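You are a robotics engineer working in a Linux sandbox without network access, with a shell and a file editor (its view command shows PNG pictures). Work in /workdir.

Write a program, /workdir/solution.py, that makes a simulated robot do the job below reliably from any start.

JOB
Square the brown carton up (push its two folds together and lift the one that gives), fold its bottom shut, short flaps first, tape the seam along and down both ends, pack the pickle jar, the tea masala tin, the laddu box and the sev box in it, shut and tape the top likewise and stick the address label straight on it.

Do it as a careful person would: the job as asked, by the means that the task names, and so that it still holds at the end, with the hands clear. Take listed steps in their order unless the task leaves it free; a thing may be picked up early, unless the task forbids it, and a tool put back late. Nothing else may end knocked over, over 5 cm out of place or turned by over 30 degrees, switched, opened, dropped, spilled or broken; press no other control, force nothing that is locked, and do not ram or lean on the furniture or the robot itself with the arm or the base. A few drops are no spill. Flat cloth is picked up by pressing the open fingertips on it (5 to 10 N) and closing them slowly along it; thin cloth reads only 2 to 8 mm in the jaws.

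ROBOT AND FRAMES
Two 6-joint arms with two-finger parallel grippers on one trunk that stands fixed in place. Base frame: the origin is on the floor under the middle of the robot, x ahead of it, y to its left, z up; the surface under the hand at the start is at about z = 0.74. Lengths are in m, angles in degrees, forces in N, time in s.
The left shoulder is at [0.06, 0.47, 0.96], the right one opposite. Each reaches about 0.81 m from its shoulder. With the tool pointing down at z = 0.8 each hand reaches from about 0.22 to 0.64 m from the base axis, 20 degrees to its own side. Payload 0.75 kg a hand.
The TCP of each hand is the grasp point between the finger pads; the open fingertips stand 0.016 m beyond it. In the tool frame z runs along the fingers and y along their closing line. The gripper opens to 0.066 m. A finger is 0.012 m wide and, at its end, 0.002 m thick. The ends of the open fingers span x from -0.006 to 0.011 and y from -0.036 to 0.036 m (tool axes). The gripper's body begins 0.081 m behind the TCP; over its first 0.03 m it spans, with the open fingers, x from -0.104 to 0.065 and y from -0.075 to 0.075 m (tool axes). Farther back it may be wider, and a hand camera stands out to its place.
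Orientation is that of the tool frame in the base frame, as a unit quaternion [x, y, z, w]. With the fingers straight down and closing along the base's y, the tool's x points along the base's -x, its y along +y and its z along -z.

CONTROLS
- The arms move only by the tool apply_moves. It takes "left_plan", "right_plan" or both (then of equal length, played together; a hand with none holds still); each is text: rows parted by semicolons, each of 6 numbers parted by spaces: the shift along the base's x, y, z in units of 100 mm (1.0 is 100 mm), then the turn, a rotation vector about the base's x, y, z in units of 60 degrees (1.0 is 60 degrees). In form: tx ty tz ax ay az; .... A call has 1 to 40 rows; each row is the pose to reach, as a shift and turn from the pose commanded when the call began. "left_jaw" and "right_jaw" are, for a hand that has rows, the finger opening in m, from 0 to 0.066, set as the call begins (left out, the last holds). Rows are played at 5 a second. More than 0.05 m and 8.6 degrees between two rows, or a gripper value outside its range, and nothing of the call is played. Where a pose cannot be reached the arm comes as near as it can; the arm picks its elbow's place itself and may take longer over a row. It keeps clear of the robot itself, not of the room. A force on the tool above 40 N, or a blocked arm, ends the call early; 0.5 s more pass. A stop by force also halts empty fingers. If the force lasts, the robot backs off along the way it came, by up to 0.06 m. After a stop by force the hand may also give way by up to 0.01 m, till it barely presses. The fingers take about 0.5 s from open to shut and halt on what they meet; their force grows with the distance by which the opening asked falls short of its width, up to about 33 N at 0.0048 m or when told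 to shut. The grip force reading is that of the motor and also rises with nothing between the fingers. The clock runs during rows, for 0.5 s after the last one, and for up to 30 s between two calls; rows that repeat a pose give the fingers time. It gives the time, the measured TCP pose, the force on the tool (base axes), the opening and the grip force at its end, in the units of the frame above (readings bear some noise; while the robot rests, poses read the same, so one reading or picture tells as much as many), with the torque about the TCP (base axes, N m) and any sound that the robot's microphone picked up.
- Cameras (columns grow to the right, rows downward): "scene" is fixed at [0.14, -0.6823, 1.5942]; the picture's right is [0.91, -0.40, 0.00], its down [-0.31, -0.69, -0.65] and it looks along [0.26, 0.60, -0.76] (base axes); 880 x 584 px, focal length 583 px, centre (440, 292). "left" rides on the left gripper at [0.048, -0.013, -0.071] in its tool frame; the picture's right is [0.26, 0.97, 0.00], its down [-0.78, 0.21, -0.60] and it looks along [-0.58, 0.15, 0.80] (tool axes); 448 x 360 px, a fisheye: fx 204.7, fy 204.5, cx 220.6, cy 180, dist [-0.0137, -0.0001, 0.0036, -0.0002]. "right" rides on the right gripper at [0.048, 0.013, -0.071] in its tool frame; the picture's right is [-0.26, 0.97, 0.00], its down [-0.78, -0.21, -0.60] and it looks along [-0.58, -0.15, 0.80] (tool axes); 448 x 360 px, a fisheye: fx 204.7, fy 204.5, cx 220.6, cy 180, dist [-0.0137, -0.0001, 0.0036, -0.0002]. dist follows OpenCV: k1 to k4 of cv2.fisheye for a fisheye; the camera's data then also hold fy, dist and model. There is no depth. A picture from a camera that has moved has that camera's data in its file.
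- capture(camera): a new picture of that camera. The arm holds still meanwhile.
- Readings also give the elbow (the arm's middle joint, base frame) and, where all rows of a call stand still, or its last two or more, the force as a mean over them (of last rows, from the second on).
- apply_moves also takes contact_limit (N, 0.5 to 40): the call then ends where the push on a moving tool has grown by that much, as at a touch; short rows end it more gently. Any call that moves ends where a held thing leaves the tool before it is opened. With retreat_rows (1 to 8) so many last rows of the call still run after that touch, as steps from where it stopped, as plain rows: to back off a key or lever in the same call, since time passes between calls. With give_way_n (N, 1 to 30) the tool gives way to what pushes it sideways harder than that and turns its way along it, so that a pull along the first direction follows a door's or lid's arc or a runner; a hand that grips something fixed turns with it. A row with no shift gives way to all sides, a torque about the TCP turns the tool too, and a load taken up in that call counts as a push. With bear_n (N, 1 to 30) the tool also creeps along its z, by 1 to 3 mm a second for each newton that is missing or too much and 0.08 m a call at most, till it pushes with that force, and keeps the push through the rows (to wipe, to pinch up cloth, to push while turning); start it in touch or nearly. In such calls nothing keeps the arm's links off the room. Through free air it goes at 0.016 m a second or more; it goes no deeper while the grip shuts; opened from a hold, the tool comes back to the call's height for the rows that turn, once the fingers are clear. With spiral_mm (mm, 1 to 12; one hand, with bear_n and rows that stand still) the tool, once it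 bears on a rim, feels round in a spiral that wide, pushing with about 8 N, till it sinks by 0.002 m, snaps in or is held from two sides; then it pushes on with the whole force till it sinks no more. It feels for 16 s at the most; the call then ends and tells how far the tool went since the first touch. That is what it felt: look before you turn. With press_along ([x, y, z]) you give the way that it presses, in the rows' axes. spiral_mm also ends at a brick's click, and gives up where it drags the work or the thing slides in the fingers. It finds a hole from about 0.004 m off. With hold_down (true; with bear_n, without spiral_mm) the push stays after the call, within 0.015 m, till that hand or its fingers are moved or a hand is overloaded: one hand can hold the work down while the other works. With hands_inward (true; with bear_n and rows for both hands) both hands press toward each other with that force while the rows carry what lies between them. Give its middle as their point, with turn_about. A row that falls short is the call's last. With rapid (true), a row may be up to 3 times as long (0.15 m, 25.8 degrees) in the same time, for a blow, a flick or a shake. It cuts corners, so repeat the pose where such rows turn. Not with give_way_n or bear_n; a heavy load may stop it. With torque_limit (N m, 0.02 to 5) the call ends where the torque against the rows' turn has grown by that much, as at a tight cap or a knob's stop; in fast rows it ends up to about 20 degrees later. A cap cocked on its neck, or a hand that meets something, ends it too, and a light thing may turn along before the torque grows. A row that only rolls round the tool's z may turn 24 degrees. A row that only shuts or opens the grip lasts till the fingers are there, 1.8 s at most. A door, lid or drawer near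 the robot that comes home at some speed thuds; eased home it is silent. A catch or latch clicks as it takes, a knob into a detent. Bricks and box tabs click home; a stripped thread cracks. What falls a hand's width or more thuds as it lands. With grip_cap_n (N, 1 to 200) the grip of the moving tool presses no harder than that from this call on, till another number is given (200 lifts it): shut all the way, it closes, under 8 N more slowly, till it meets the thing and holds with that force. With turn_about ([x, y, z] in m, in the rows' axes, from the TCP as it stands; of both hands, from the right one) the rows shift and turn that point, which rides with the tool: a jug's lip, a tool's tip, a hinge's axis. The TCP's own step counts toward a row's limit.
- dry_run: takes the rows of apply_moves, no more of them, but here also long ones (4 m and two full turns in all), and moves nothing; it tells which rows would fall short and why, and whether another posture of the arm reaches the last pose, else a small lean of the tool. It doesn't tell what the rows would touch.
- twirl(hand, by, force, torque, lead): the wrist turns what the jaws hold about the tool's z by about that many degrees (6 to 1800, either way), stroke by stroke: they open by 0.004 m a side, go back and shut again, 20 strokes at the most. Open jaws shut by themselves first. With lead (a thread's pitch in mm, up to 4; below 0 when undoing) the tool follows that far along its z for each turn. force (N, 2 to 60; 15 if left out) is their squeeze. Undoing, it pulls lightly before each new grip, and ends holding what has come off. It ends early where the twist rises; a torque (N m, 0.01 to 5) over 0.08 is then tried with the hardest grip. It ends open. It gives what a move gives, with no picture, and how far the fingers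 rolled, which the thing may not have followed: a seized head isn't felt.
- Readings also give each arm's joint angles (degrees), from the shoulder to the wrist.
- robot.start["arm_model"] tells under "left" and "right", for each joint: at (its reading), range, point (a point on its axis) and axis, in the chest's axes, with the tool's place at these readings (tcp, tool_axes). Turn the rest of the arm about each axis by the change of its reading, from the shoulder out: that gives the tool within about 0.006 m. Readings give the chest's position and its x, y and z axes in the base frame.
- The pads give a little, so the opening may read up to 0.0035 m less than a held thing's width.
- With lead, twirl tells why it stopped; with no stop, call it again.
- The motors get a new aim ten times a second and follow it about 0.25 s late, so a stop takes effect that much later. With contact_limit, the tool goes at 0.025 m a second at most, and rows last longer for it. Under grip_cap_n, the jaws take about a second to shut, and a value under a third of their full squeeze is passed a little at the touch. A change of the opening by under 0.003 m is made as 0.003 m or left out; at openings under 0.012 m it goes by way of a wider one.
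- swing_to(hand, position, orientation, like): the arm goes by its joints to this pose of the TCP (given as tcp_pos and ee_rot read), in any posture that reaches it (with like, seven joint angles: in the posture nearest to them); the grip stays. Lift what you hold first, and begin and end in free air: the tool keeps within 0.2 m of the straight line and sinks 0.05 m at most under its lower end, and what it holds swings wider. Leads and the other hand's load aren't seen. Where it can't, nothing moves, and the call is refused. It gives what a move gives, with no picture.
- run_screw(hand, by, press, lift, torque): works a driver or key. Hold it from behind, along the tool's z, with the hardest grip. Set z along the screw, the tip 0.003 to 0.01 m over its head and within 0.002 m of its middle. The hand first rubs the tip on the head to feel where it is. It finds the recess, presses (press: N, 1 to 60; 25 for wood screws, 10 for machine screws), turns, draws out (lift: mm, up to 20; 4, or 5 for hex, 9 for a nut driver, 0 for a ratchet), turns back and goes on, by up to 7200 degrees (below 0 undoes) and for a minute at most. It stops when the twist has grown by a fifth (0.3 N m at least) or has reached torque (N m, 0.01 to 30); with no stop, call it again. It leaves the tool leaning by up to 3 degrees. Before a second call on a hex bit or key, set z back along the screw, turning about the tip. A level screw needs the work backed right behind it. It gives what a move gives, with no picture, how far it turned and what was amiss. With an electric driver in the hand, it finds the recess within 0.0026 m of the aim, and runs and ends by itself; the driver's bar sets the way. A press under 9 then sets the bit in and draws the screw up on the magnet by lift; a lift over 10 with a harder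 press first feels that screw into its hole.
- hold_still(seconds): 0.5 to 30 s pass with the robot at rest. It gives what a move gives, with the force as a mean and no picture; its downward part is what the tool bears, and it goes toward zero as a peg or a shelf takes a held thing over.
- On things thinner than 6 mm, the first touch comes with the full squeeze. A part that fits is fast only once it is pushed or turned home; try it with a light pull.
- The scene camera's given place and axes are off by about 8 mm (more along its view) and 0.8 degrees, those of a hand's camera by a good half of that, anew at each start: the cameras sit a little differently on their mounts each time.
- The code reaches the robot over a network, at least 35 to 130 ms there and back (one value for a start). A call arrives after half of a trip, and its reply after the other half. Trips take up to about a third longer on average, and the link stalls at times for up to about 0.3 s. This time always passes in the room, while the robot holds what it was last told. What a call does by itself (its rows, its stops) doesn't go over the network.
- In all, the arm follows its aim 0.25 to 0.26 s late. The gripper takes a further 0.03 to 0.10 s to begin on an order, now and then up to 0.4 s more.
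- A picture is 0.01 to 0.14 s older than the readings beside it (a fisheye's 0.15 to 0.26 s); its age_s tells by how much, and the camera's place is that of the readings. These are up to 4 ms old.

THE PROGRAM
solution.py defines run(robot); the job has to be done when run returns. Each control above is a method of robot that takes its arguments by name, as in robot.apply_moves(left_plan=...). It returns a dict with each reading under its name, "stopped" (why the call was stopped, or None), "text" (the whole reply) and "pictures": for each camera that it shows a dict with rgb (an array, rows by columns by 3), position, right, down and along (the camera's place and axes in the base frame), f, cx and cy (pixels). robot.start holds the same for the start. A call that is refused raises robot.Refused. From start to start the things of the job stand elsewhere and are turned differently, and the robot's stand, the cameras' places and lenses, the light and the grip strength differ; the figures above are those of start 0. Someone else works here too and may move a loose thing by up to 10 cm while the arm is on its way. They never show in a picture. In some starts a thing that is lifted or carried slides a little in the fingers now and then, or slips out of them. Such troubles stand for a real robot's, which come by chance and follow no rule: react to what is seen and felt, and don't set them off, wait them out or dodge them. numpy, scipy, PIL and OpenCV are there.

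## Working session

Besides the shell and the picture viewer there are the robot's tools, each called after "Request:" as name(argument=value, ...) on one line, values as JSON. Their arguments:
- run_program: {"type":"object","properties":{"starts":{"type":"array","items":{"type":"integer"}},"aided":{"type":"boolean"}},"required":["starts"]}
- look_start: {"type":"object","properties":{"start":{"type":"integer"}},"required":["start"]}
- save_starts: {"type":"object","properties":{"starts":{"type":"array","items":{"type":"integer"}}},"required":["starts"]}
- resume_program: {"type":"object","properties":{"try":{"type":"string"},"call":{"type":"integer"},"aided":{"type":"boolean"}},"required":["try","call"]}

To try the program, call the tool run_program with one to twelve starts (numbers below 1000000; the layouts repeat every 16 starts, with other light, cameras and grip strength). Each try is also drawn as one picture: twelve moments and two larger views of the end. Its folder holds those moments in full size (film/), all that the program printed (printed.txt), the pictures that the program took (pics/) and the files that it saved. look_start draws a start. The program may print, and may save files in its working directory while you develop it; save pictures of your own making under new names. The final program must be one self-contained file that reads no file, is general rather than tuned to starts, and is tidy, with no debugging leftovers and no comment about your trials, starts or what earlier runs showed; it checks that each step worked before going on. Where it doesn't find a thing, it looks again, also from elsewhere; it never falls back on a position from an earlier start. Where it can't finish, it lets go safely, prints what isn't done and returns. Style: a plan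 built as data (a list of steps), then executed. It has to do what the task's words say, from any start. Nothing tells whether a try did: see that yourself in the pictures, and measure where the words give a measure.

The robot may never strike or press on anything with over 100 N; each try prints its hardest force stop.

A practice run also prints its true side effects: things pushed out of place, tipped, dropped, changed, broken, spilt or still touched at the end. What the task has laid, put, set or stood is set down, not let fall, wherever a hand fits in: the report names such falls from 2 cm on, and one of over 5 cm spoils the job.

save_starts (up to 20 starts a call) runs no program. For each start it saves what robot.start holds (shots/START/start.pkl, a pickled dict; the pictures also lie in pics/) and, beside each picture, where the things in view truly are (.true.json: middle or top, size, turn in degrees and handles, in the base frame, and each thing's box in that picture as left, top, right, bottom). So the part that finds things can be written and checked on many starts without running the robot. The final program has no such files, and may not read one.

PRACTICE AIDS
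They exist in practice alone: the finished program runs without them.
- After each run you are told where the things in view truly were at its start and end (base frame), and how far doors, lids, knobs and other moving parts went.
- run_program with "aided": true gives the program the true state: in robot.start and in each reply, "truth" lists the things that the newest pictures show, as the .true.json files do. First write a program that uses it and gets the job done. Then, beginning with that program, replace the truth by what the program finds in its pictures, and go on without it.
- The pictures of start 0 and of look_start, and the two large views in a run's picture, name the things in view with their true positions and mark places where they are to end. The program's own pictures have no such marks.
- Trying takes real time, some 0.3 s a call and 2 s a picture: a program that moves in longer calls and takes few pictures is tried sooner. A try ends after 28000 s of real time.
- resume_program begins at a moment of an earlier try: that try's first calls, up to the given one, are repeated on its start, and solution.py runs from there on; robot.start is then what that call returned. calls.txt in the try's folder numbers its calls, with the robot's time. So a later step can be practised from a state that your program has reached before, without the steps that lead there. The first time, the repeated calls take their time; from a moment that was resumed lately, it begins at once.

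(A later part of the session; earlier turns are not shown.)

```bash
cd /workdir; cat src/c_rig.py; cat src/h_job.py
```

```text
def friction_band(q):
    """How far each joint's order must lead its angle, in degrees, to move it backward and forward."""
    lever = (np.linalg.norm(UPPER_ARM) * np.sin(np.radians(q[1] + 11.2)) + FOREARM * np.sin(np.radians(q[1] + q[2]))) / 0.55
    half = vec(0.25, 0.4 + 1.0 * lever, 0.55, 0.22, 0.3, 0.2)
    middle = vec(0, -0.6 * lever, 0, 0, 0, 0)
    return middle - half, middle + half


AMPLE, CRAMPED = 0.02, -0.008

# A part of a hand's way: its poses, the opening of its jaws, the things its fingers may meet and those left out of account.
Leg = namedtuple("Leg", "poses width touch ignore", defaults=[(), ()])


class Rig:
    """Moves the two arms along paths given in true coordinates, and takes pictures."""

    def __init__(self, robot):
        self.robot = robot
        self.state = robot.start
        self.errors = {hand: ArmErrors(hand) for hand in HANDS}
        self.aim, self.wish, self.lead = {}, {}, {hand: np.zeros(6) for hand in HANDS}
        self.load = {hand: np.zeros((0, 4)) for hand in HANDS}
        self.solids = {"table": [block((0.7, 0, TABLE - 0.1), (1.04, 2.0, 0.2))],
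                       "trunk": [block((-0.1, 0, 0.63), (0.55, 1.4, 0.41))],
                       "leaflet": [block((0.1, 0, 0.15), (0.2, 0.5, 0.34)).placed(Pose((0.61, 0, TABLE), turn(Y, 30)))]}
        for hand in HANDS:
            self.sync(hand)

    def read(self, hand):
        return Pose(self.state[hand + "_tcp_pos"], Rotation.from_quat(self.state[hand + "_ee_rot"]).as_matrix())

    def joints(self, hand):
        return np.delete(np.array(self.state[hand + "_joint angles"], float), 2)

    def width(self, hand):
        return self.state[hand + "_width"]

    def force(self, hand):
        return np.array(self.state[hand + "_ft_force"], float)

    def pose(self, hand):
        """Where the tool truly is."""
        return self.errors[hand].true_pose(self.read(hand), self.joints(hand))

    def true_joints(self, hand):
        return self.wish[hand] + self.errors[hand].values[:6]

    def goal(self, hand):
        """Where the tool was last told to be."""
        return chain(hand, self.true_joints(hand))[2]

    def sync(self, hand):
        """Takes the arm's present place as the one it was told, so that the next move makes up for the rest."""
        self.wish[hand] = joints_for(hand, self.read(hand))[0]
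        self.aim[hand] = chain(hand, self.wish[hand] + self.lead[hand])[2]

    def move(self, left=None, right=None, speed=0.12, spin=35.0, jaws=None, rest=0, by_joints=False, free=True,
             **options):
        """Takes the hands through waypoints in step with each other.

        free names the hands that end in free air (True: all that move)."""
        ways = {hand: [way] if isinstance(way, Pose) else list(way)
                for hand, way in zip(HANDS, (left, right)) if way is not None}
        free = list(ways) if free is True else free or ()
        for hand in jaws or ():
            ways.setdefault(hand, [self.goal(hand)])
        count = max(len(way) for way in ways.values())
        ways = {hand: [self.goal(hand)] + way + [way[-1]] * (count - len(way)) for hand, way in ways.items()}
        rows = self._orders(self._paced(ways, min(speed / 5, 0.04), min(spin / 5, 7.0), by_joints))
        rows += [rows[-1]] * rest
        options.update({hand + "_jaw": float(np.clip(width, 0, 0.066)) for hand, width in (jaws or {}).items()})
        size = int(np.ceil(len(rows) / np.ceil(len(rows) / 40)))
        for first in range(0, len(rows), size):
            self._play(rows[first:first + size], options)
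        LOG('   mv', self.robot.n, *[(h[0], (self.goal(h).to(self.pose(h)) * np.repeat([1000, 57.3], 3)).round(0).astype(int).tolist(), self.force(h).round(0).astype(int).tolist()) for h in ways])
        for hand in free:
            self.sync(hand)

    def wait(self, seconds):
        self.state = self.robot.hold_still(seconds=seconds)

    def balls(self, hand, angles=None, width=None):
        """The balls that cover an arm and its load at each of a series of true joint angles."""
        angles = [self.true_joints(hand)] if angles is None else angles
        on_tool = np.r_[self.load[hand], hand_balls(hand, self.width(hand) if width is None else width)]
        return np.array([arm_balls(hand, q, on_tool) for q in angles])

    def gaps(self, balls, touch=(), ignore=()):
        """For each set of balls, its least gap to the things in the room. Fingers and load may touch some of them."""
        least = np.full(len(balls), 1.0)
        for name, solids in self.solids.items():
            part = balls[:, -BEHIND_FINGERS:] if name in touch else balls
            for solid in solids if name not in ignore else ():
                least = np.minimum(least, (solid.distance(part[..., :3]) - part[..., 3]).min(1))
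        return least

    def leeway(self, hand, angles):
        """How many degrees true joint angles, and their readings, keep from the joints' limits."""
        both = np.array([angles, angles - self.errors[hand].values[:6]])
        return min((both - JOINT_RANGE[:, 0]).min(), (JOINT_RANGE[:, 1] - both).min())

    def ease(self, hand, poses):
        """The joint angles along poses, and how far they keep from all limits, reckoned as a length."""
        angles, spare = (np.array(part) for part in zip(*(joints_for(hand, pose) for pose in poses)))
        limits = min(self.leeway(hand, angles) - 2, angles[:, 4].min() - 15, 60 - np.abs(np.diff(angles, axis=0)).max(initial=0))
        return angles, min(0.6 * (spare.min() - 0.004), 0.002 * limits)

    def sweep(self, hand, leg):
        return self.balls(hand, self.ease(hand, leg.poses)[0], leg.width)

    def room(self, hand, legs, beside=None):
        """The least gap that an arm keeps along legs: to things, to its own limits and to the balls beside it."""
        least = AMPLE
        for leg in legs:
            angles, slack = self.ease(hand, leg.poses)
            if slack < 0:
                return slack - 0.1
            balls = self.balls(hand, angles, leg.width)
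            least = min(least, slack, self.gaps(balls, leg.touch, leg.ignore).min())
            if beside is not None:
                least = min(least, apart(balls[:, None], beside).min() - 0.012)
        return least - 0.002 * np.abs(angles[:, [3, 5]]).max() / 90

    def ranked(self, hand, options, legs, cost=None, beside=None):
        """A hand's options with their worth, best first. legs(hand, *option) gives the way that one stands for."""
        worths = [self.room(hand, legs(hand, *option), beside) - (cost(*option) if cost else 0) for option in options]
        return [(worths[i], options[i]) for i in np.argsort(worths)[::-1]]

    def choose(self, hand, options, legs, cost=None, beside=None):
        """The option that leaves a hand most room, beside the other arm as it stands or as given."""
        beside = self.balls(other(hand)) if beside is None else beside
        worth, option = self.ranked(hand, list(options), legs, cost, beside)[0]
        LOG('  choose', caller(), hand, round(worth, 4), option, explain(self, hand, legs(hand, *option), beside))
        if worth + (cost(*option) if cost else 0) < CRAMPED:
            raise Failure(f"the {hand} hand has no room")
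        return option

    def best_pair(self, options, legs, cost=None):
        """The most room that both hands can have, also between them on their last legs, and the options that give it."""
        options = options if isinstance(options, dict) else dict.fromkeys(HANDS, list(options))
        best = [[(worth, option, self.sweep(hand, legs(hand, *option)[-1]))
                 for worth, option in self.ranked(hand, list(options[hand]), legs, cost)[:30]] for hand in HANDS]

        def least(a, b):
            return min(a[0], b[0], apart(a[2], b[2]).min() - 0.012)
        pair = max(product(*best), key=lambda pair: least(*pair) + 0.1 * (pair[0][0] + pair[1][0]))
        LOG('  choose', caller(), round(least(*pair), 4), [(round(p[0], 4), p[1], explain(self, h, legs(h, *p[1]))) for h, p in zip(HANDS, pair)])
        return least(*pair), {hand: choice[1] for hand, choice in zip(HANDS, pair)}

    def choose_pair(self, options, legs, cost=None):
        room, pair = self.best_pair(options, legs, cost)
        if room < CRAMPED:
            raise Failure("the hands have no room")
        return pair

    def back_off(self, *hands):
        """Takes hands a short way out of what they are at: backward and upward, as far as there is room for that."""
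        def legs(hand, *direction):
            return [Leg([self.goal(hand).shifted(distance * unit(direction)) for distance in (0.02, 0.045)], self.width(hand))]
        ways = {}
        for hand in hands:
            usual = unit(Z - self.goal(hand).R[:, 2])
            directions = [tuple(usual)] + [way for way in product((-1, 0, 1), (-1, 0, 1), (0, 0.5, 1.5)) if any(way)]
            best = self.ranked(hand, directions, legs, lambda *way: -0.01 * unit(way) @ usual, self.balls(other(hand)))[0][1]
            ways[hand] = legs(hand, *best)[0].poses[-1]
        self.move(**ways, speed=0.1)

    def travel(self, left=None, right=None, jaws=None, speed=0.25, spin=42.0, rest=0):
        """Takes the hands through free air to poses, round whatever stands in the way."""
        targets = {hand: pose for hand, pose in zip(HANDS, (left, right)) if pose is not None}
        widths = {hand: (jaws or {}).get(hand, self.width(hand)) for hand in HANDS}
        ends = {hand: (self.true_joints(hand), joints_for(hand, targets[hand])[0] if hand in targets
                       else self.true_joints(hand)) for hand in HANDS}
        for margin in (0.022, 0.01):
            for routes in self._routes(ends, widths, margin):
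                LOG('  narrow route') if margin < 0.02 else None
                ways = {hand: [chain(hand, q)[2] for q in routes[hand][1:]] for hand in targets}
                return self.move(**ways, jaws=jaws, speed=speed * min(1, 60 * margin), spin=spin, rest=rest, by_joints=True)
        raise Failure("there is no free way for the " + " and ".join(targets) + " arm")

    def _routes(self, ends, widths, margin):
        """Series of joint angles from start to end for both arms that keep clear of everything."""
        dice = np.random.default_rng(0)

        def sweep(hand, route):
            share = np.linspace(0, 1, 13)[:, None]
            return self.balls(hand, np.concatenate([a + share * (b - a) for a, b in zip(route, route[1:])]), widths[hand])

        def clear(gaps, *sweeps):
            strides = sum(np.linalg.norm(np.diff(balls[:, -BEHIND_FINGERS - 1], axis=0), axis=1) for balls in sweeps)
            gain = 5.5 * margin * np.r_[0, np.cumsum(strides)]
            first, last = (min(0.7 * gap, gap - 0.003) for gap in gaps[[0, -1]])
            return (gaps >= np.minimum(np.minimum(first + gain, last + gain[-1] - gain), margin)).all()

        def detours(hand):
            def stretch(q):
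                return np.linalg.norm((chain(hand, q)[0][3] - shoulder(hand))[:2])
            start, end = ends[hand]
            farthest = max(0.47, stretch(start), stretch(end)) if len(self.load[hand]) else np.inf
            yield [start, start + (end - start) / 3, end + (start - end) / 3, end]
            if np.abs(end - start).max() > 1.0:
                for size in np.linspace(0.03, 0.25, 150):
                    vias = []
                    for q, far in ((start, end), (end, start)):
                        pose = chain(hand, q + dice.uniform(0, 0.3) * (far - q) * dice.integers(2))[2]
                        pose = pose.shifted(size * (dice.normal(size=3) * 0.4 + Z * dice.random())).ahead(-size * dice.random())
                        angles, slack = self.ease(hand, [pose])
                        vias += [angles[0]] if slack > 0.016 and stretch(angles[0]) < farthest else []
                    if len(vias) == 2:
                        yield [start, *vias, end]

        found = {hand: [] for hand in HANDS}
        sources = {hand: detours(hand) for hand in HANDS}
        for _ in range(150):
            for hand in HANDS:
                route = next(sources[hand], None)
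                balls = None if route is None else sweep(hand, route)
                if route is not None and clear(self.gaps(balls), balls):
                    found[hand].append((route, balls))
                    for partner, others in found[other(hand)][:6]:
                        if clear(apart(balls, others) - 0.015, balls, others):
                            yield {hand: route, other(hand): partner}

    def _paced(self, ways, stride, swing, by_joints):
        """True joint angles at even paces along the ways."""
        dense = {hand: [way[0]] for hand, way in ways.items()}
        for hand, way in ways.items():
            q = self.true_joints(hand)
            for b in way[1:]:
                start, q = q, joints_for(hand, b)[0]
                parts = np.linspace(0, 1, 25)[1:] if by_joints else [1.0]
                dense[hand] += [chain(hand, start + t * (q - start))[2] if t < 1 else b for t in parts]
        costs = np.max([[max(a.gap(b)[0] / stride, a.gap(b)[1] / swing, 1e-6) for a, b in zip(way, way[1:])]
                        for way in dense.values()], axis=0)
        clock = np.r_[0, np.cumsum(costs)]
        ticks = np.linspace(0, clock[-1], int(np.ceil(clock[-1])) + 1)[1:]
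        paces = {hand: [self.true_joints(hand)] for hand in ways}
        for place in np.interp(ticks, clock, np.arange(len(clock))):
            for hand, way in dense.items():
                i = min(int(place), len(way) - 2)
                pose = way[i].nudged((place - i) * way[i].to(way[i + 1]))
                q, spare = joints_for(hand, pose)
                if spare < 0.001 or self.leeway(hand, q) < 0 or np.abs(q - paces[hand][-1]).max() > 45:
                    LOG('   path', hand, q.round(0), round(spare, 4))
                    raise Failure(f"the {hand} arm can't follow its path")
                paces[hand].append(q)
        return paces

    def _orders(self, paces):
        """Rows of (pose to order, angles wished, lead), with each joint led by what its friction takes."""
        rows = [{hand: (self.aim[hand], self.wish[hand], self.lead[hand]) for hand in paces}]
        for k in range(1, len(next(iter(paces.values())))):
            row = {}
            for hand, angles in paces.items():
                wish = angles[k] - self.errors[hand].values[:6]
                lead = np.clip(rows[-1][hand][2] + 4 * (angles[k] - angles[k - 1]), *friction_band(wish))
                row[hand] = (chain(hand, wish + lead)[2], wish, lead)
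            last = rows[-1]
            parts = int(np.max([np.array(last[hand][0].gap(row[hand][0])) / (0.048, 8.3) for hand in row])) + 1
            rows += [{hand: (last[hand][0].nudged(t * last[hand][0].to(row[hand][0])), *row[hand][1:]) for hand in row}
                     for t in np.arange(1, parts + 1) / parts]
        return rows[1:]

    def _play(self, rows, options):
        """Plays rows, and goes on after those that fall only a little short."""
        scale, shortfall = np.repeat([10.0, 3 / np.pi], 3), 0.0
        while rows:
            plans = {hand + "_plan": ";".join(" ".join(f"{v:.5f}" for v in self.aim[hand].to(row[hand][0]) * scale)
                                              for row in rows) for hand in rows[0]}
            self.state = self.robot.apply_moves(**plans, **options)
            short = re.search(r"out of reach.*?row (\d+).*?short by ([\d.]+) m", self.state["text"])
            LOG('   short', self.robot.n, len(rows), short[0][46:]) if short else None
            played, shortfall = (int(short[1]), shortfall + float(short[2])) if short else (len(rows), shortfall)
            stopped = self.state["stopped"] or ("out of reach" if shortfall > 0.025 else None)
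            for hand, last in rows[played - 1].items():
                self.aim[hand], self.wish[hand], self.lead[hand] = last
                if stopped:
                    self.lead[hand] = np.zeros(6)
                    self.sync(hand)
            if stopped:
                raise (Slipped if "left the tool" in stopped else Failure)("a move was " + stopped.split(";")[0])
            rows = rows[played:]

    def view(self, camera):
        view = View(self.robot.capture(camera=camera)["pictures"][camera])
        if camera in HANDS:
            view.read, view.joints = view.pose, self.joints(camera)
            view.pose = self.errors[camera].true_camera(view.read, view.joints)
        for hand in HANDS:
            q = self.joints(hand) + self.errors[hand].values[:6]
            view.hide(arm_balls(hand, q, hand_balls(hand, self.width(hand))) + (0, 0, 0, 0.004))
        return view


# ---------------------------------------------------------------- what is known, and looking

def carried(grip, balls):
    """Balls given in a thing's frame, in that of the tool that holds it."""
    return np.c_[grip.inv() @ balls[:, :3], balls[:, 3]]


class Job(Rig):
    """The rig together with what is known of the things round it."""

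    def __init__(self, robot):
        super().__init__(robot)
        self.mounts = {hand: self.read(hand).inv() @ View(robot.start["pictures"][hand]).pose for hand in HANDS}
        self.carton = self.post = self.edge = None
        self.views = []
        self.guesses = []
        self.places = {}
        self.gun_rest = self.gun_home = None
        self.held = {}
        self.attempt = 0
        self.fold_offset = 0.0

    def note_carton(self, carton):
        self.carton = carton
        self.solids.update({name: [solid] for name, solid in zip(PANELS, carton.solids())})

    @contextmanager
    def supposing(self, carton, *later):
        """For planning: as if the carton were so, and the later places of it were taken as well."""
        known = self.carton
        self.note_carton(carton)
        self.solids["later"] = [solid for each in later for solid in each.solids()]
        try:
            yield
        finally:
            self.note_carton(known)
            self.solids["later"] = []

    def note_thing(self, name, pose):
        self.places[name] = pose
        self.solids[name] = parts_at(name, pose)

    def note_held(self, hand, name, grip, balls):
        """Takes note of a thing in a hand: the tool's pose in the thing's frame, and balls that cover the thing."""
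        self.held[hand] = (name, grip)
        self.load[hand] = carried(grip, balls)
        if name != LABEL:
            self.solids.pop(name, None)

    def note_let_go(self, hand):
        self.held.pop(hand, None)
        self.load[hand] = np.zeros((0, 4))

    def holds(self, name):
        return self.held.get(THINGS[name].hand, [None])[0] == name

    def open_jaws(self, *hands):
        return {hand: 0.066 for hand in hands if hand not in self.held}

    def carton_room(self, carton):
        """The least gap between the carton, were it so, and the things round it or the edge of the table."""
        points = carton.points()
        gaps = [solid.distance(points).min() for name, solids in self.solids.items()
                if name not in PANELS + ("table",) for solid in solids]
        feet = points[points[:, 2] < TABLE + 0.008]
        return min(gaps + list((feet - self.edge.p) @ self.edge.R[:, 0] + 0.04))

    def vantage(self, hand, target, azimuth, dip, distance, beside=None):
        """A tool pose from which the hand's camera sees a target, looking about that way and that far down."""
        def legs(hand, swing, rise, roll, further):
            R = turn(Z, azimuth + swing) @ turn(Y, dip + rise) @ turn(X, roll)
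            camera = tool(target - (distance + further) * R[:, 0], R[:, 0], -R[:, 2]) @ Pose(R=turn(X, -22))
            return [Leg([camera @ self.mounts[hand].inv()], 0.066)]
        options = product((0, -20, 20), (0, -12, 12), range(-150, 151, 30), (0, 0.05))
        option = self.choose(hand, options, legs, lambda swing, rise, roll, further: 1e-4 * (abs(swing) + abs(rise)) + 0.05 * further, beside)
        return legs(hand, *option)[0].poses[0]

    def peek(self, hand, target, azimuth, dip, distance):
        self.travel(**{hand: self.vantage(hand, target, azimuth, dip, distance)}, jaws=self.open_jaws(hand), rest=2)
        return self.view(hand)

    def look(self, *guesses):
        """Looks at the carton with both hands, if need be from several sides, and takes note of how it is."""
        guesses = guesses or tuple(dict.fromkeys([self.carton, *self.guesses]))
        self.guesses += guesses
        self.note_carton(guesses[0])
        target, views = self.carton.pose.p + 0.02 * Z, []
        for swing, dip, distance in ((0, 52, 0.28), (20, 65, 0.3), (-20, 42, 0.33)):
            poses, beside = {}, np.array([[(0, 0, 0, 0)]])
            for hand in HANDS:
                azimuth = heading(target - shoulder(hand)) - SIDE[hand] * swing
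                poses[hand] = self.vantage(hand, target, azimuth, dip, distance, beside)
                beside = self.sweep(hand, Leg([poses[hand]], 0.066))
            self.travel(**poses, jaws=self.open_jaws(*HANDS), rest=2)
            views += [self.view(hand) for hand in HANDS]
            carton, quality = track_carton(views, guesses)
            if quality < 0.38:
                carton, quality = track_carton(views, [roam(views, guess) for guess in guesses])
            if quality >= 0.38:
                self.note_carton(carton)
                self.views, self.guesses = views, [carton]
                return carton
        raise Failure("the carton can't be made out")

    def scan(self, hand, dip=75):
        """Pictures that between them show a hand's side of the table."""
        targets = [vec(x, ZONES[hand][0][1], TABLE + 0.04) for x in (0.41, 0.55)]
        return [self.peek(hand, target, heading(target - shoulder(hand)), dip, 0.3) for target in targets]

    def find(self, name):
        """Looks for a thing close up where it was, else on its whole side of the table, and takes note of it."""
        hand = THINGS[name].hand
        for dip in (75, 60, 85):
            near, quality = self.places.get(name), 0.0
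            if near:
                target = near @ focus(name)
                pose, quality = find_thing([self.peek(hand, target, heading(target - shoulder(hand)), dip, 0.2)], name, near)
            if quality < 0.5:
                pose, quality = find_thing(self.scan(hand, dip), name)
            if quality > 0.42:
                self.note_thing(name, pose)
                if near and np.linalg.norm(pose @ focus(name) - target) < 0.04:
                    return pose
        raise Failure(f"the {name} can't be found")

    def confirm(self, name):
        """Makes sure, from where the hand is, that a thing still rests where it did. Returns its pose."""
        known = self.places[name]
        pose, quality = find_thing([self.view(THINGS[name].hand)], name, known, 0)
        if quality < 0.42 or np.linalg.norm(pose @ focus(name) - known @ focus(name)) > 0.02:
            raise Failure(f"the {name} isn't where it was")
        self.note_thing(name, pose)
        return pose

    def glance(self, *hands):
        """The carton as it looks from where the hands are, how well it fits and how far it has shifted."""
        carton, quality = track_carton([self.view(hand) for hand in hands], [self.carton], rigid=True)
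        return carton, quality, carton.pose.gap(self.carton.pose)[0]

    def confirm_carton(self, *hands):
        """Makes sure that the carton is still where it was, and takes note of its exact place."""
        carton, quality, shift = self.glance(*hands)
        if quality > 0.3 and shift < 0.015:
            self.note_carton(carton if quality > 0.45 else self.carton)
        elif self.attempt < 2 or quality > 0.55:
            raise Failure("the carton isn't where it was")

    def mind_carton(self):
        """Stops short if the carton has clearly been moved."""
        _, quality, shift = self.glance(*HANDS)
        if quality > 0.45 and shift > 0.025 and self.attempt < 3:
            raise Failure("the carton has been moved")

    def park(self, *hands):
        away = [hand for hand in hands if self.goal(hand).gap(parked(hand))[0] > 0.03]
        if away:
            self.travel(**{hand: parked(hand) for hand in away})


def attitudes(out, leans, sways=range(-45, 46, 15), rolls=range(0, 360, 45)):
    """Options for a hand that points down: the way out, its lean toward that and across it, and its roll."""
    return list(product([heading(out)], leans, sways, rolls))


def attitude(azimuth, lean, sway, roll):
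    return turn(Z, azimuth) @ turn(X, -sway) @ turn(Y, lean) @ turn(Z, roll) @ turn(Y, 180)


def tips_at(point, R):
    """The tool's pose with the middle of its fingertips at a point."""
    return Pose(point, R).ahead(-0.016)


def calibrate(job):
    """Looks at the flat carton from many sides with both hands, and so learns its place and the arms' errors."""
    rough, score = max((search_flat(job.view(camera)) for camera in ("scene", "right")), key=lambda find: find[1])
    sightings, views = [], []
    for hand in HANDS[::-1]:
        job.park(other(hand))
        for pose in survey_poses(hand, rough.p, job.mounts[hand]):
            if sum(sighting["hand"] == hand for sighting in sightings) < 7:
                job.move(**{hand: pose}, speed=0.2, spin=40, by_joints=True, rest=2)
                views.append((hand, job.view(hand)))
                sightings += filter(None, [sight_flat(views[-1][1], hand)])
    if min(sum(sighting["hand"] == hand for sighting in sightings) for hand in HANDS) < 4:
        raise Failure("the flat carton can't be made out")
    errors, flat, misfits = solve_errors(sightings, sightings[-1]["rough"])
    LOG('calibrated', flat.p, heading(flat.R[:, 0]), misfits.round(1), [errors[h].values for h in HANDS])
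    if (misfits > 8).sum() > 2:
        raise Failure("the pictures of the flat carton don't agree")
    job.errors = errors
    for hand, view in views:
        view.pose = errors[hand].true_camera(view.read, view.joints)
    job.edge = find_table_edge([view for _, view in views])
    if job.edge is None:
        raise Failure("the edge of the table can't be made out")
    job.note_carton(Carton(*flat.p[:2], heading(flat.R[:, 0]), 2.0, roll=90.0))


def survey(job):
    """Finds the goods, the tape gun and the label."""
    for hand in HANDS:
        views = job.scan(hand)
        for name in (name for name, thing in THINGS.items() if thing.hand == hand):
            pose, quality = find_thing(views, name)
            if quality > 0.25:
                job.note_thing(name, pose)
            if quality < 0.5:
                job.find(name)
    middle = np.mean([job.places[name].p for name in GOODS], axis=0)
    job.solids["tray"] = [block((0, 0, 0.006), (0.215, 0.215, 0.012)).placed(flat_pose(*middle[:2], heading(job.places[LADDU].R[:, 0])))]
```

```bash
cd /workdir; cat src/f_carton.py; sed -n 1,247p src/a_base.py
```

```text
# ---------------------------------------------------------------- the erected carton

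WALLS = ("near", "far", "left", "right")
FLAPS = tuple(wall + " flap" for wall in WALLS)
PANELS = WALLS + FLAPS + tuple(wall + " foot" for wall in WALLS)
HINGES = vec(0.048, 0.048, 0.044, 0.044)
PANEL_HALVES = np.array([(span / 2 + BOARD / 2, BOARD / 2, hinge) for span, hinge in zip((LENGTH, LENGTH, WIDTH, WIDTH), HINGES)]
                        + [(span / 2 - 0.003, BOARD / 2, FLAP / 2) for span in (LENGTH, LENGTH, WIDTH, WIDTH)] * 2)


class Carton(namedtuple("Carton", "x y yaw corner near far left right roll under lift", defaults=[0.0] * 7)):
    """The carton on the table. Its x runs along it toward the robot's right, its z toward the end being worked on.

    corner is the angle between two walls (90: square); near, far, left and right are the angles of the flaps at the
    working end and under is that of the other four (90: shut). With a roll of 0 it stands, working end up; with
    one of 90 it lies, that end toward the robot."""

    def but(self, **changes):
        return self._replace(**changes)

    def toward(self, end, share):
        return Carton(*(np.array(self) + share * (np.array(end) - np.array(self))))

    def shut(self):
        return Carton(*self[:3], *[90.0] * 5, *self[8:])

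    @property
    def is_shut(self):
        return self == self.shut()

    def flipped(self):
        """The same lying carton, reckoned from its other end."""
        return Carton(self.x, self.y, self.yaw, 180 - self.corner, *[self.under] * 4, self.roll + 180, 90.0)

    @cached_property
    def _panels(self):
        """The middles and axes of walls and flaps in the carton's frame; y points out of a panel's outer face."""
        c, s = cos_sin(self.corner)
        out = np.array([-Y, Y, (-s, c, 0), (s, -c, 0)])
        along = out[:, [1, 0, 2]] * (1, -1, 0)
        walls = np.array([(-c * WIDTH, -s * WIDTH, 0), (c * WIDTH, s * WIDTH, 0), -X * LENGTH, X * LENGTH]) / 2 + out * BOARD / 2
        middles, axes = [walls], [np.stack([along, out, np.tile(Z, (4, 1))], 2)]
        for end, angles in ((Z, self[4:8]), (-Z, [self.under] * 4)):
            c, s = cos_sin(np.array(angles)[:, None])
            middles.append(walls + HINGES[:, None] * end + FLAP / 2 * (end * c - out * s))
            axes.append(np.stack([along * end[2], out * c + end * s, end * c - out * s], 2))
        return np.concatenate(middles), np.concatenate(axes)

    @cached_property
    def pose(self):
        R = turn(Z, self.yaw) @ turn(X, self.roll)
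        middles, axes = self._panels
        lowest = (middles @ R[2] - (np.abs(R[2] @ axes) * PANEL_HALVES).sum(1)).min()
        return Pose((self.x, self.y, TABLE + self.lift - lowest), R)

    @property
    def top(self):
        """The frame in the middle of the working end, on the level of the long flaps' hinges."""
        return self.pose.ahead(HINGES[0])

    def panel(self, name):
        return self.pose @ Pose(*(part[PANELS.index(name)] for part in self._panels))

    def flap(self, wall, angle=None):
        """The frame on the hinge of a flap of the working end, z toward its free edge."""
        return (self if angle is None else self.but(**{wall: angle})).panel(wall + " flap").ahead(-FLAP / 2)

    def solids(self):
        middles, axes = self._panels
        return [Solid(Pose(p, R), half, colour="card") for p, R, half in zip(self.pose @ middles, self.pose.R @ axes, PANEL_HALVES)]

    def points(self):
        """Points spread over all its panels."""
        grid = np.array(list(product(np.linspace(-1, 1, 7), [0], np.linspace(-1, 1, 4))))
        return np.concatenate([solid.pose @ (grid * solid.half) for solid in self.solids()])


def roam(views, carton):
    """The carton, shifted and turned to where it accounts for most of the pictures."""
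    shifts = np.arange(-0.12, 0.121, 0.03)
    places = np.array(carton[:3]) + list(product(shifts, shifts, range(-45, 46, 15)))
    return max((Carton(*place, *carton[3:]) for place in places if place[0] < 0.56), key=lambda each: overlap(views, each.solids()))


def flap_angle(views, carton, wall, expected):
    """The angle of a flap that the pictures bear out best. Inside the carton's outline, only its free edge tells."""
    angles = np.arange(-75, 91, 3.0)
    solids = [carton.but(**{wall: angle}).solids() for angle in angles]
    scores = np.array([overlap(views, each) for each in solids]) / 10 - 18 * ramp(np.abs(angles - expected), 5, 30)
    for i in np.flatnonzero(scores > scores.max() - 40):
        for view in views:
            for _, marks, _, _, weights in edge_finds(view, solids[i], 2.5, PANELS.index(wall + " flap")):
                scores[i] += np.nansum(np.minimum(4 * weights[marks[:, 2] > 0.034], 2) - 0.5)
    return angles[scores.argmax()]


def track_carton(views, guesses, rigid=False):
    """The carton as the pictures show it, starting from the likeliest of the guesses, and how well it fits."""
    steps = vec(0.02, 0.02, 8, 8, 20, 20, 20, 20)

    def varied(carton, values):
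        return Carton(*values, *carton[len(values):])

    def search(guess):
        def score(values):
            carton = varied(guess, values)
            strain = np.abs((np.array(carton[:8]) - guess[:8]) / steps) @ (0, 0, 0, 4, 60, 60, 60, 60)
            strain += 50 * max(max(carton[4:8]) - 92, 0) + 1e6 * max(np.hypot(carton.x - guess.x, carton.y - guess.y) - 0.15, 0)
            return overlap(views, carton.solids()) - strain
        free = 3 if rigid or guess.is_shut else 4 if guess.roll else 8
        values, best = climb(score, np.r_[climb(score, guess[:3], steps[:3])[0], guess[3:free]], steps[:free])
        return best, free, varied(guess, values)

    def refined(rough):
        values, quality = fit_edges(views, lambda values: varied(rough, values).solids(), rough[:min(free, 4)], steps[:min(free, 4)] / 3)
        return varied(rough, values), quality
    _, free, carton = max(search(guess) for guess in guesses)
    for _ in range(2 * (free == 8)):
        carton = refined(carton)[0]
        for wall in WALLS:
            carton = carton.but(**{wall: flap_angle(views, carton, wall, getattr(guesses[0], wall))})
    return max(map(refined, [carton] + list(guesses) * rigid), key=lambda fit: fit[1])
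"""Squares up a flat carton, tapes its bottom, packs it, tapes its top and labels it."""
import re
from collections import namedtuple
from contextlib import contextmanager, suppress
from functools import cached_property
from itertools import product

import cv2
import numpy as np
from scipy import ndimage
from scipy.optimize import least_squares
from scipy.spatial.transform import Rotation

TABLE = 0.74
X, Y, Z = np.eye(3)
HANDS = ("left", "right")


class Failure(Exception):
    """Something did not work."""


class Slipped(Failure):
    """A held thing has left the hand."""


# ---------------------------------------------------------------- geometry

def vec(*values):
    return np.array(values, float)


def unit(v):
    return np.asarray(v, float) / np.linalg.norm(v)


def cos_sin(degrees):
    return np.cos(np.radians(degrees)), np.sin(np.radians(degrees))


def ramp(value, low, high):
    return np.clip((value - low) / (high - low), 0, 1)


def rotation(vector):
    return cv2.Rodrigues(np.array(vector, float))[0]


def turn(axis, degrees):
    return rotation(unit(axis) * np.radians(degrees))


def rotvec(matrix):
    return Rotation.from_matrix(matrix).as_rotvec()


def wrap(degrees, period=360.0):
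    return (degrees + period / 2) % period - period / 2


def heading(v):
    return np.degrees(np.arctan2(v[1], v[0]))


class Pose:
    """A rigid frame: origin p and axes R (columns)."""

    def __init__(self, p=(0, 0, 0), R=None):
        self.p = np.array(p, float)
        self.R = np.eye(3) if R is None else np.array(R, float)

    def __matmul__(self, other):
        if isinstance(other, Pose):
            return Pose(self.p + self.R @ other.p, self.R @ other.R)
        return np.asarray(other, float) @ self.R.T + self.p

    def inv(self):
        return Pose(-self.R.T @ self.p, self.R.T)

    def shifted(self, by):
        return Pose(self.p + by, self.R)

    def ahead(self, distance):
        return Pose(self.p + distance * self.R[:, 2], self.R)

    def turned(self, axis, degrees, about=None):
        about = self.p if about is None else about
        R = turn(axis, degrees)
        return Pose(about + R @ (self.p - about), R @ self.R)

    def nudged(self, six):
        return Pose(self.p + six[:3], rotation(six[3:6]) @ self.R)

    def to(self, other):
        return np.r_[other.p - self.p, rotvec(other.R @ self.R.T)]

    def gap(self, other):
        six = self.to(other)
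        return np.linalg.norm(six[:3]), np.degrees(np.linalg.norm(six[3:]))


def flat_pose(x, y, yaw, z=TABLE):
    return Pose((x, y, z), turn(Z, yaw))


def tool(point, along, closing):
    """The tool frame at a point, its fingers along one direction and closing along another."""
    z = unit(along)
    y = unit(closing - np.dot(closing, z) * z)
    return Pose(point, np.column_stack([np.cross(y, z), y, z]))


class Solid:
    """A block, its edges along z rounded or not, and the colour by which it is known in pictures."""

    SQUARE = np.array([(1, 1), (-1, 1), (-1, -1), (1, -1)])
    CIRCLE = 1.008 * np.column_stack(cos_sin(np.arange(9, 360, 18)))

    def __init__(self, pose, half, rounding=0.0, colour=None):
        self.pose, self.half, self.rounding, self.colour = pose, np.array(half, float), rounding, colour

    def placed(self, pose):
        return Solid(pose @ self.pose, self.half, self.rounding, self.colour)

    def ring(self):
        """The corners of its cross-section."""
        corners = (self.half[:2] - self.rounding) * self.SQUARE
        return np.repeat(corners, 5, 0) + self.rounding * self.CIRCLE if self.rounding else corners

    def corners(self):
        ring = self.ring()
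        return self.pose @ np.column_stack([np.tile(ring, (2, 1)), np.repeat([-self.half[2], self.half[2]], len(ring))])

    def distance(self, points):
        out = np.abs((points - self.pose.p) @ self.pose.R) - self.half
        if self.rounding:
            out[..., :2] = np.linalg.norm(np.maximum(out[..., :2] + self.rounding, 0), axis=-1, keepdims=True) * (1, 0) - self.rounding
        return np.linalg.norm(np.maximum(out, 0), axis=-1) + np.minimum(out.max(-1), 0)

    def range(self, eye, rays):
        """How far each ray from the eye runs till it meets the solid."""
        half = self.half - self.rounding * vec(0.15, 0.15, 0)
        start, along = self.pose.inv() @ eye, rays @ self.pose.R + 1e-12
        crossings = np.stack([-half - start, half - start])[:, None] / along
        enter, leave = crossings.min(0).max(-1), crossings.max(0).min(-1)
        return np.where((enter < leave) & (enter > 0), enter, np.inf)

    def outline(self, eye, pitch):
        """Marks, in the solid's own frame, along the edges that bound it as it is seen from the eye."""
        ring, height, eye = self.ring(), self.half[2], self.pose.inv() @ eye
        sides = np.roll(ring, -1, 0) - ring
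        facing = ((eye[:2] - ring) * sides[:, ::-1]) @ (1, -1) > 0
        edges = [(vec(*corner, end * height), vec(*side, 0)) for end in (-1, 1)
                 for corner, side, seen in zip(ring, sides, facing) if seen != (end * eye[2] > height)]
        edges += [(vec(*corner, -height), 2 * height * Z) for corner in ring[facing != np.roll(facing, 1)]]
        marks = []
        for start, run in edges:
            length = np.linalg.norm(run)
            count = int(length / pitch + 1) if length > 0.005 else 0
            marks += [(point, run / length, -point) for point in start + np.outer(np.arange(count) + 0.5, run) / max(count, 1)]
        return np.array(marks).reshape(-1, 3, 3)


def block(middle, size, colour=None):
    return Solid(Pose(middle), np.array(size) / 2, colour=colour)


def drum(middle, radius, height, colour=None):
    return Solid(Pose(middle), (radius, radius, height / 2), radius, colour)


# ---------------------------------------------------------------- cameras

class View:
    """A picture with its lens and the pose of its camera."""

    def __init__(self, picture):
        self.rgb = np.asarray(picture["rgb"])
        axes = np.column_stack([picture["right"], picture["down"], picture["along"]])
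        self.pose = Pose(picture["position"], Rotation.from_matrix(axes).as_matrix())
        self.focal = vec(picture["f"], picture.get("fy", picture["f"]))
        self.centre = vec(picture["cx"], picture["cy"]) - 0.5
        self.dist = np.asarray(picture["dist"]) if picture.get("model") == "fisheye" else None
        rim = cv2.morphologyEx((self.rgb.max(2) < 14).astype(np.uint8), cv2.MORPH_OPEN, np.ones((9, 9), np.uint8))
        self.hidden = cv2.dilate(np.pad(rim[1:-1, 1:-1], 1, constant_values=1), np.ones((7, 7), np.uint8))
        self.evidences = {}

    @cached_property
    def colours(self):
        return colour_maps(self.rgb)

    @cached_property
    def murk(self):
        """Where the picture is too dark to tell card from anything else."""
        level = cv2.dilate(cv2.blur(self.rgb.max(2), (3, 3)), np.ones((7, 7), np.uint8))
        return (level < 0.4 * np.percentile(level[self.hidden == 0], 60)).astype(np.float32)

    def evidence(self, colour):
        """At half size: above 0 where the picture has that colour, below it where not, and about 0 where it is hidden."""
        if colour not in self.evidences:
            likeness = self.colours[colour]
            if colour in ("pink", "blue", "white"):
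                likeness = np.maximum(likeness, filled(likeness > 0.4))
            unknown = (self.hidden > 0) | (self.rgb.min(2) > 250) & (likeness < 0.24)
            full = np.where(unknown, -0.1, np.clip(2.5 * likeness - 0.7, -0.7, 1)).astype(np.float32)
            self.evidences[colour] = cv2.resize(full, None, fx=0.5, fy=0.5, interpolation=cv2.INTER_AREA)
        return self.evidences[colour]

    def shows(self, pixels):
        return sample(self.hidden, pixels) == 0

    def hide(self, balls):
        """Marks the part of the picture that balls (x, y, z and radius) cover as hidden."""
        for *middle, radius in balls:
            ray = middle - self.pose.p
            distance = np.linalg.norm(ray)
            if distance > 1.2 * radius and ray @ self.pose.R[:, 2] > 0:
                across = tool(middle, ray, np.cross(ray, vec(0.36, 0.48, 0.8)))
                rim = across @ np.column_stack([Solid.CIRCLE * radius / np.sqrt(1 - (radius / distance) ** 2), np.zeros(20)])
                cv2.fillPoly(self.hidden, [np.clip(self.project(rim), -3e3, 3e3).round().astype(np.int32)], 1)

    def _bend(self, angle):
        return angle * (1 + sum(k * angle ** (2 * i + 2) for i, k in enumerate(self.dist)))

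    def project(self, points, pose=None):
        q = (pose or self.pose).inv() @ points
        if self.dist is None:
            return q[..., :2] / np.maximum(q[..., 2:], 1e-3) * self.focal + self.centre
        r = np.maximum(np.linalg.norm(q[..., :2], axis=-1, keepdims=True), 1e-9)
        angle = np.minimum(np.arctan2(r, q[..., 2:]), 1.7)
        return q[..., :2] / r * self._bend(angle) * self.focal + self.centre

    def rays(self, pixels):
        m = (np.asarray(pixels, float) - self.centre) / self.focal
        if self.dist is None:
            d = np.concatenate([m, np.ones_like(m[..., :1])], -1)
        else:
            r = np.maximum(np.linalg.norm(m, axis=-1, keepdims=True), 1e-9)
            angle = r.copy()
            for _ in range(5):
                angle += r - self._bend(angle)
            d = np.concatenate([m / r * np.sin(angle), np.cos(angle)], -1)
        return (d / np.linalg.norm(d, axis=-1, keepdims=True)) @ self.pose.R.T

    def on_level(self, pixels, z):
        d = self.rays(pixels)
        return self.pose.p + d * (z - self.pose.p[2]) / np.minimum(d[..., 2:], -1e-3)
```

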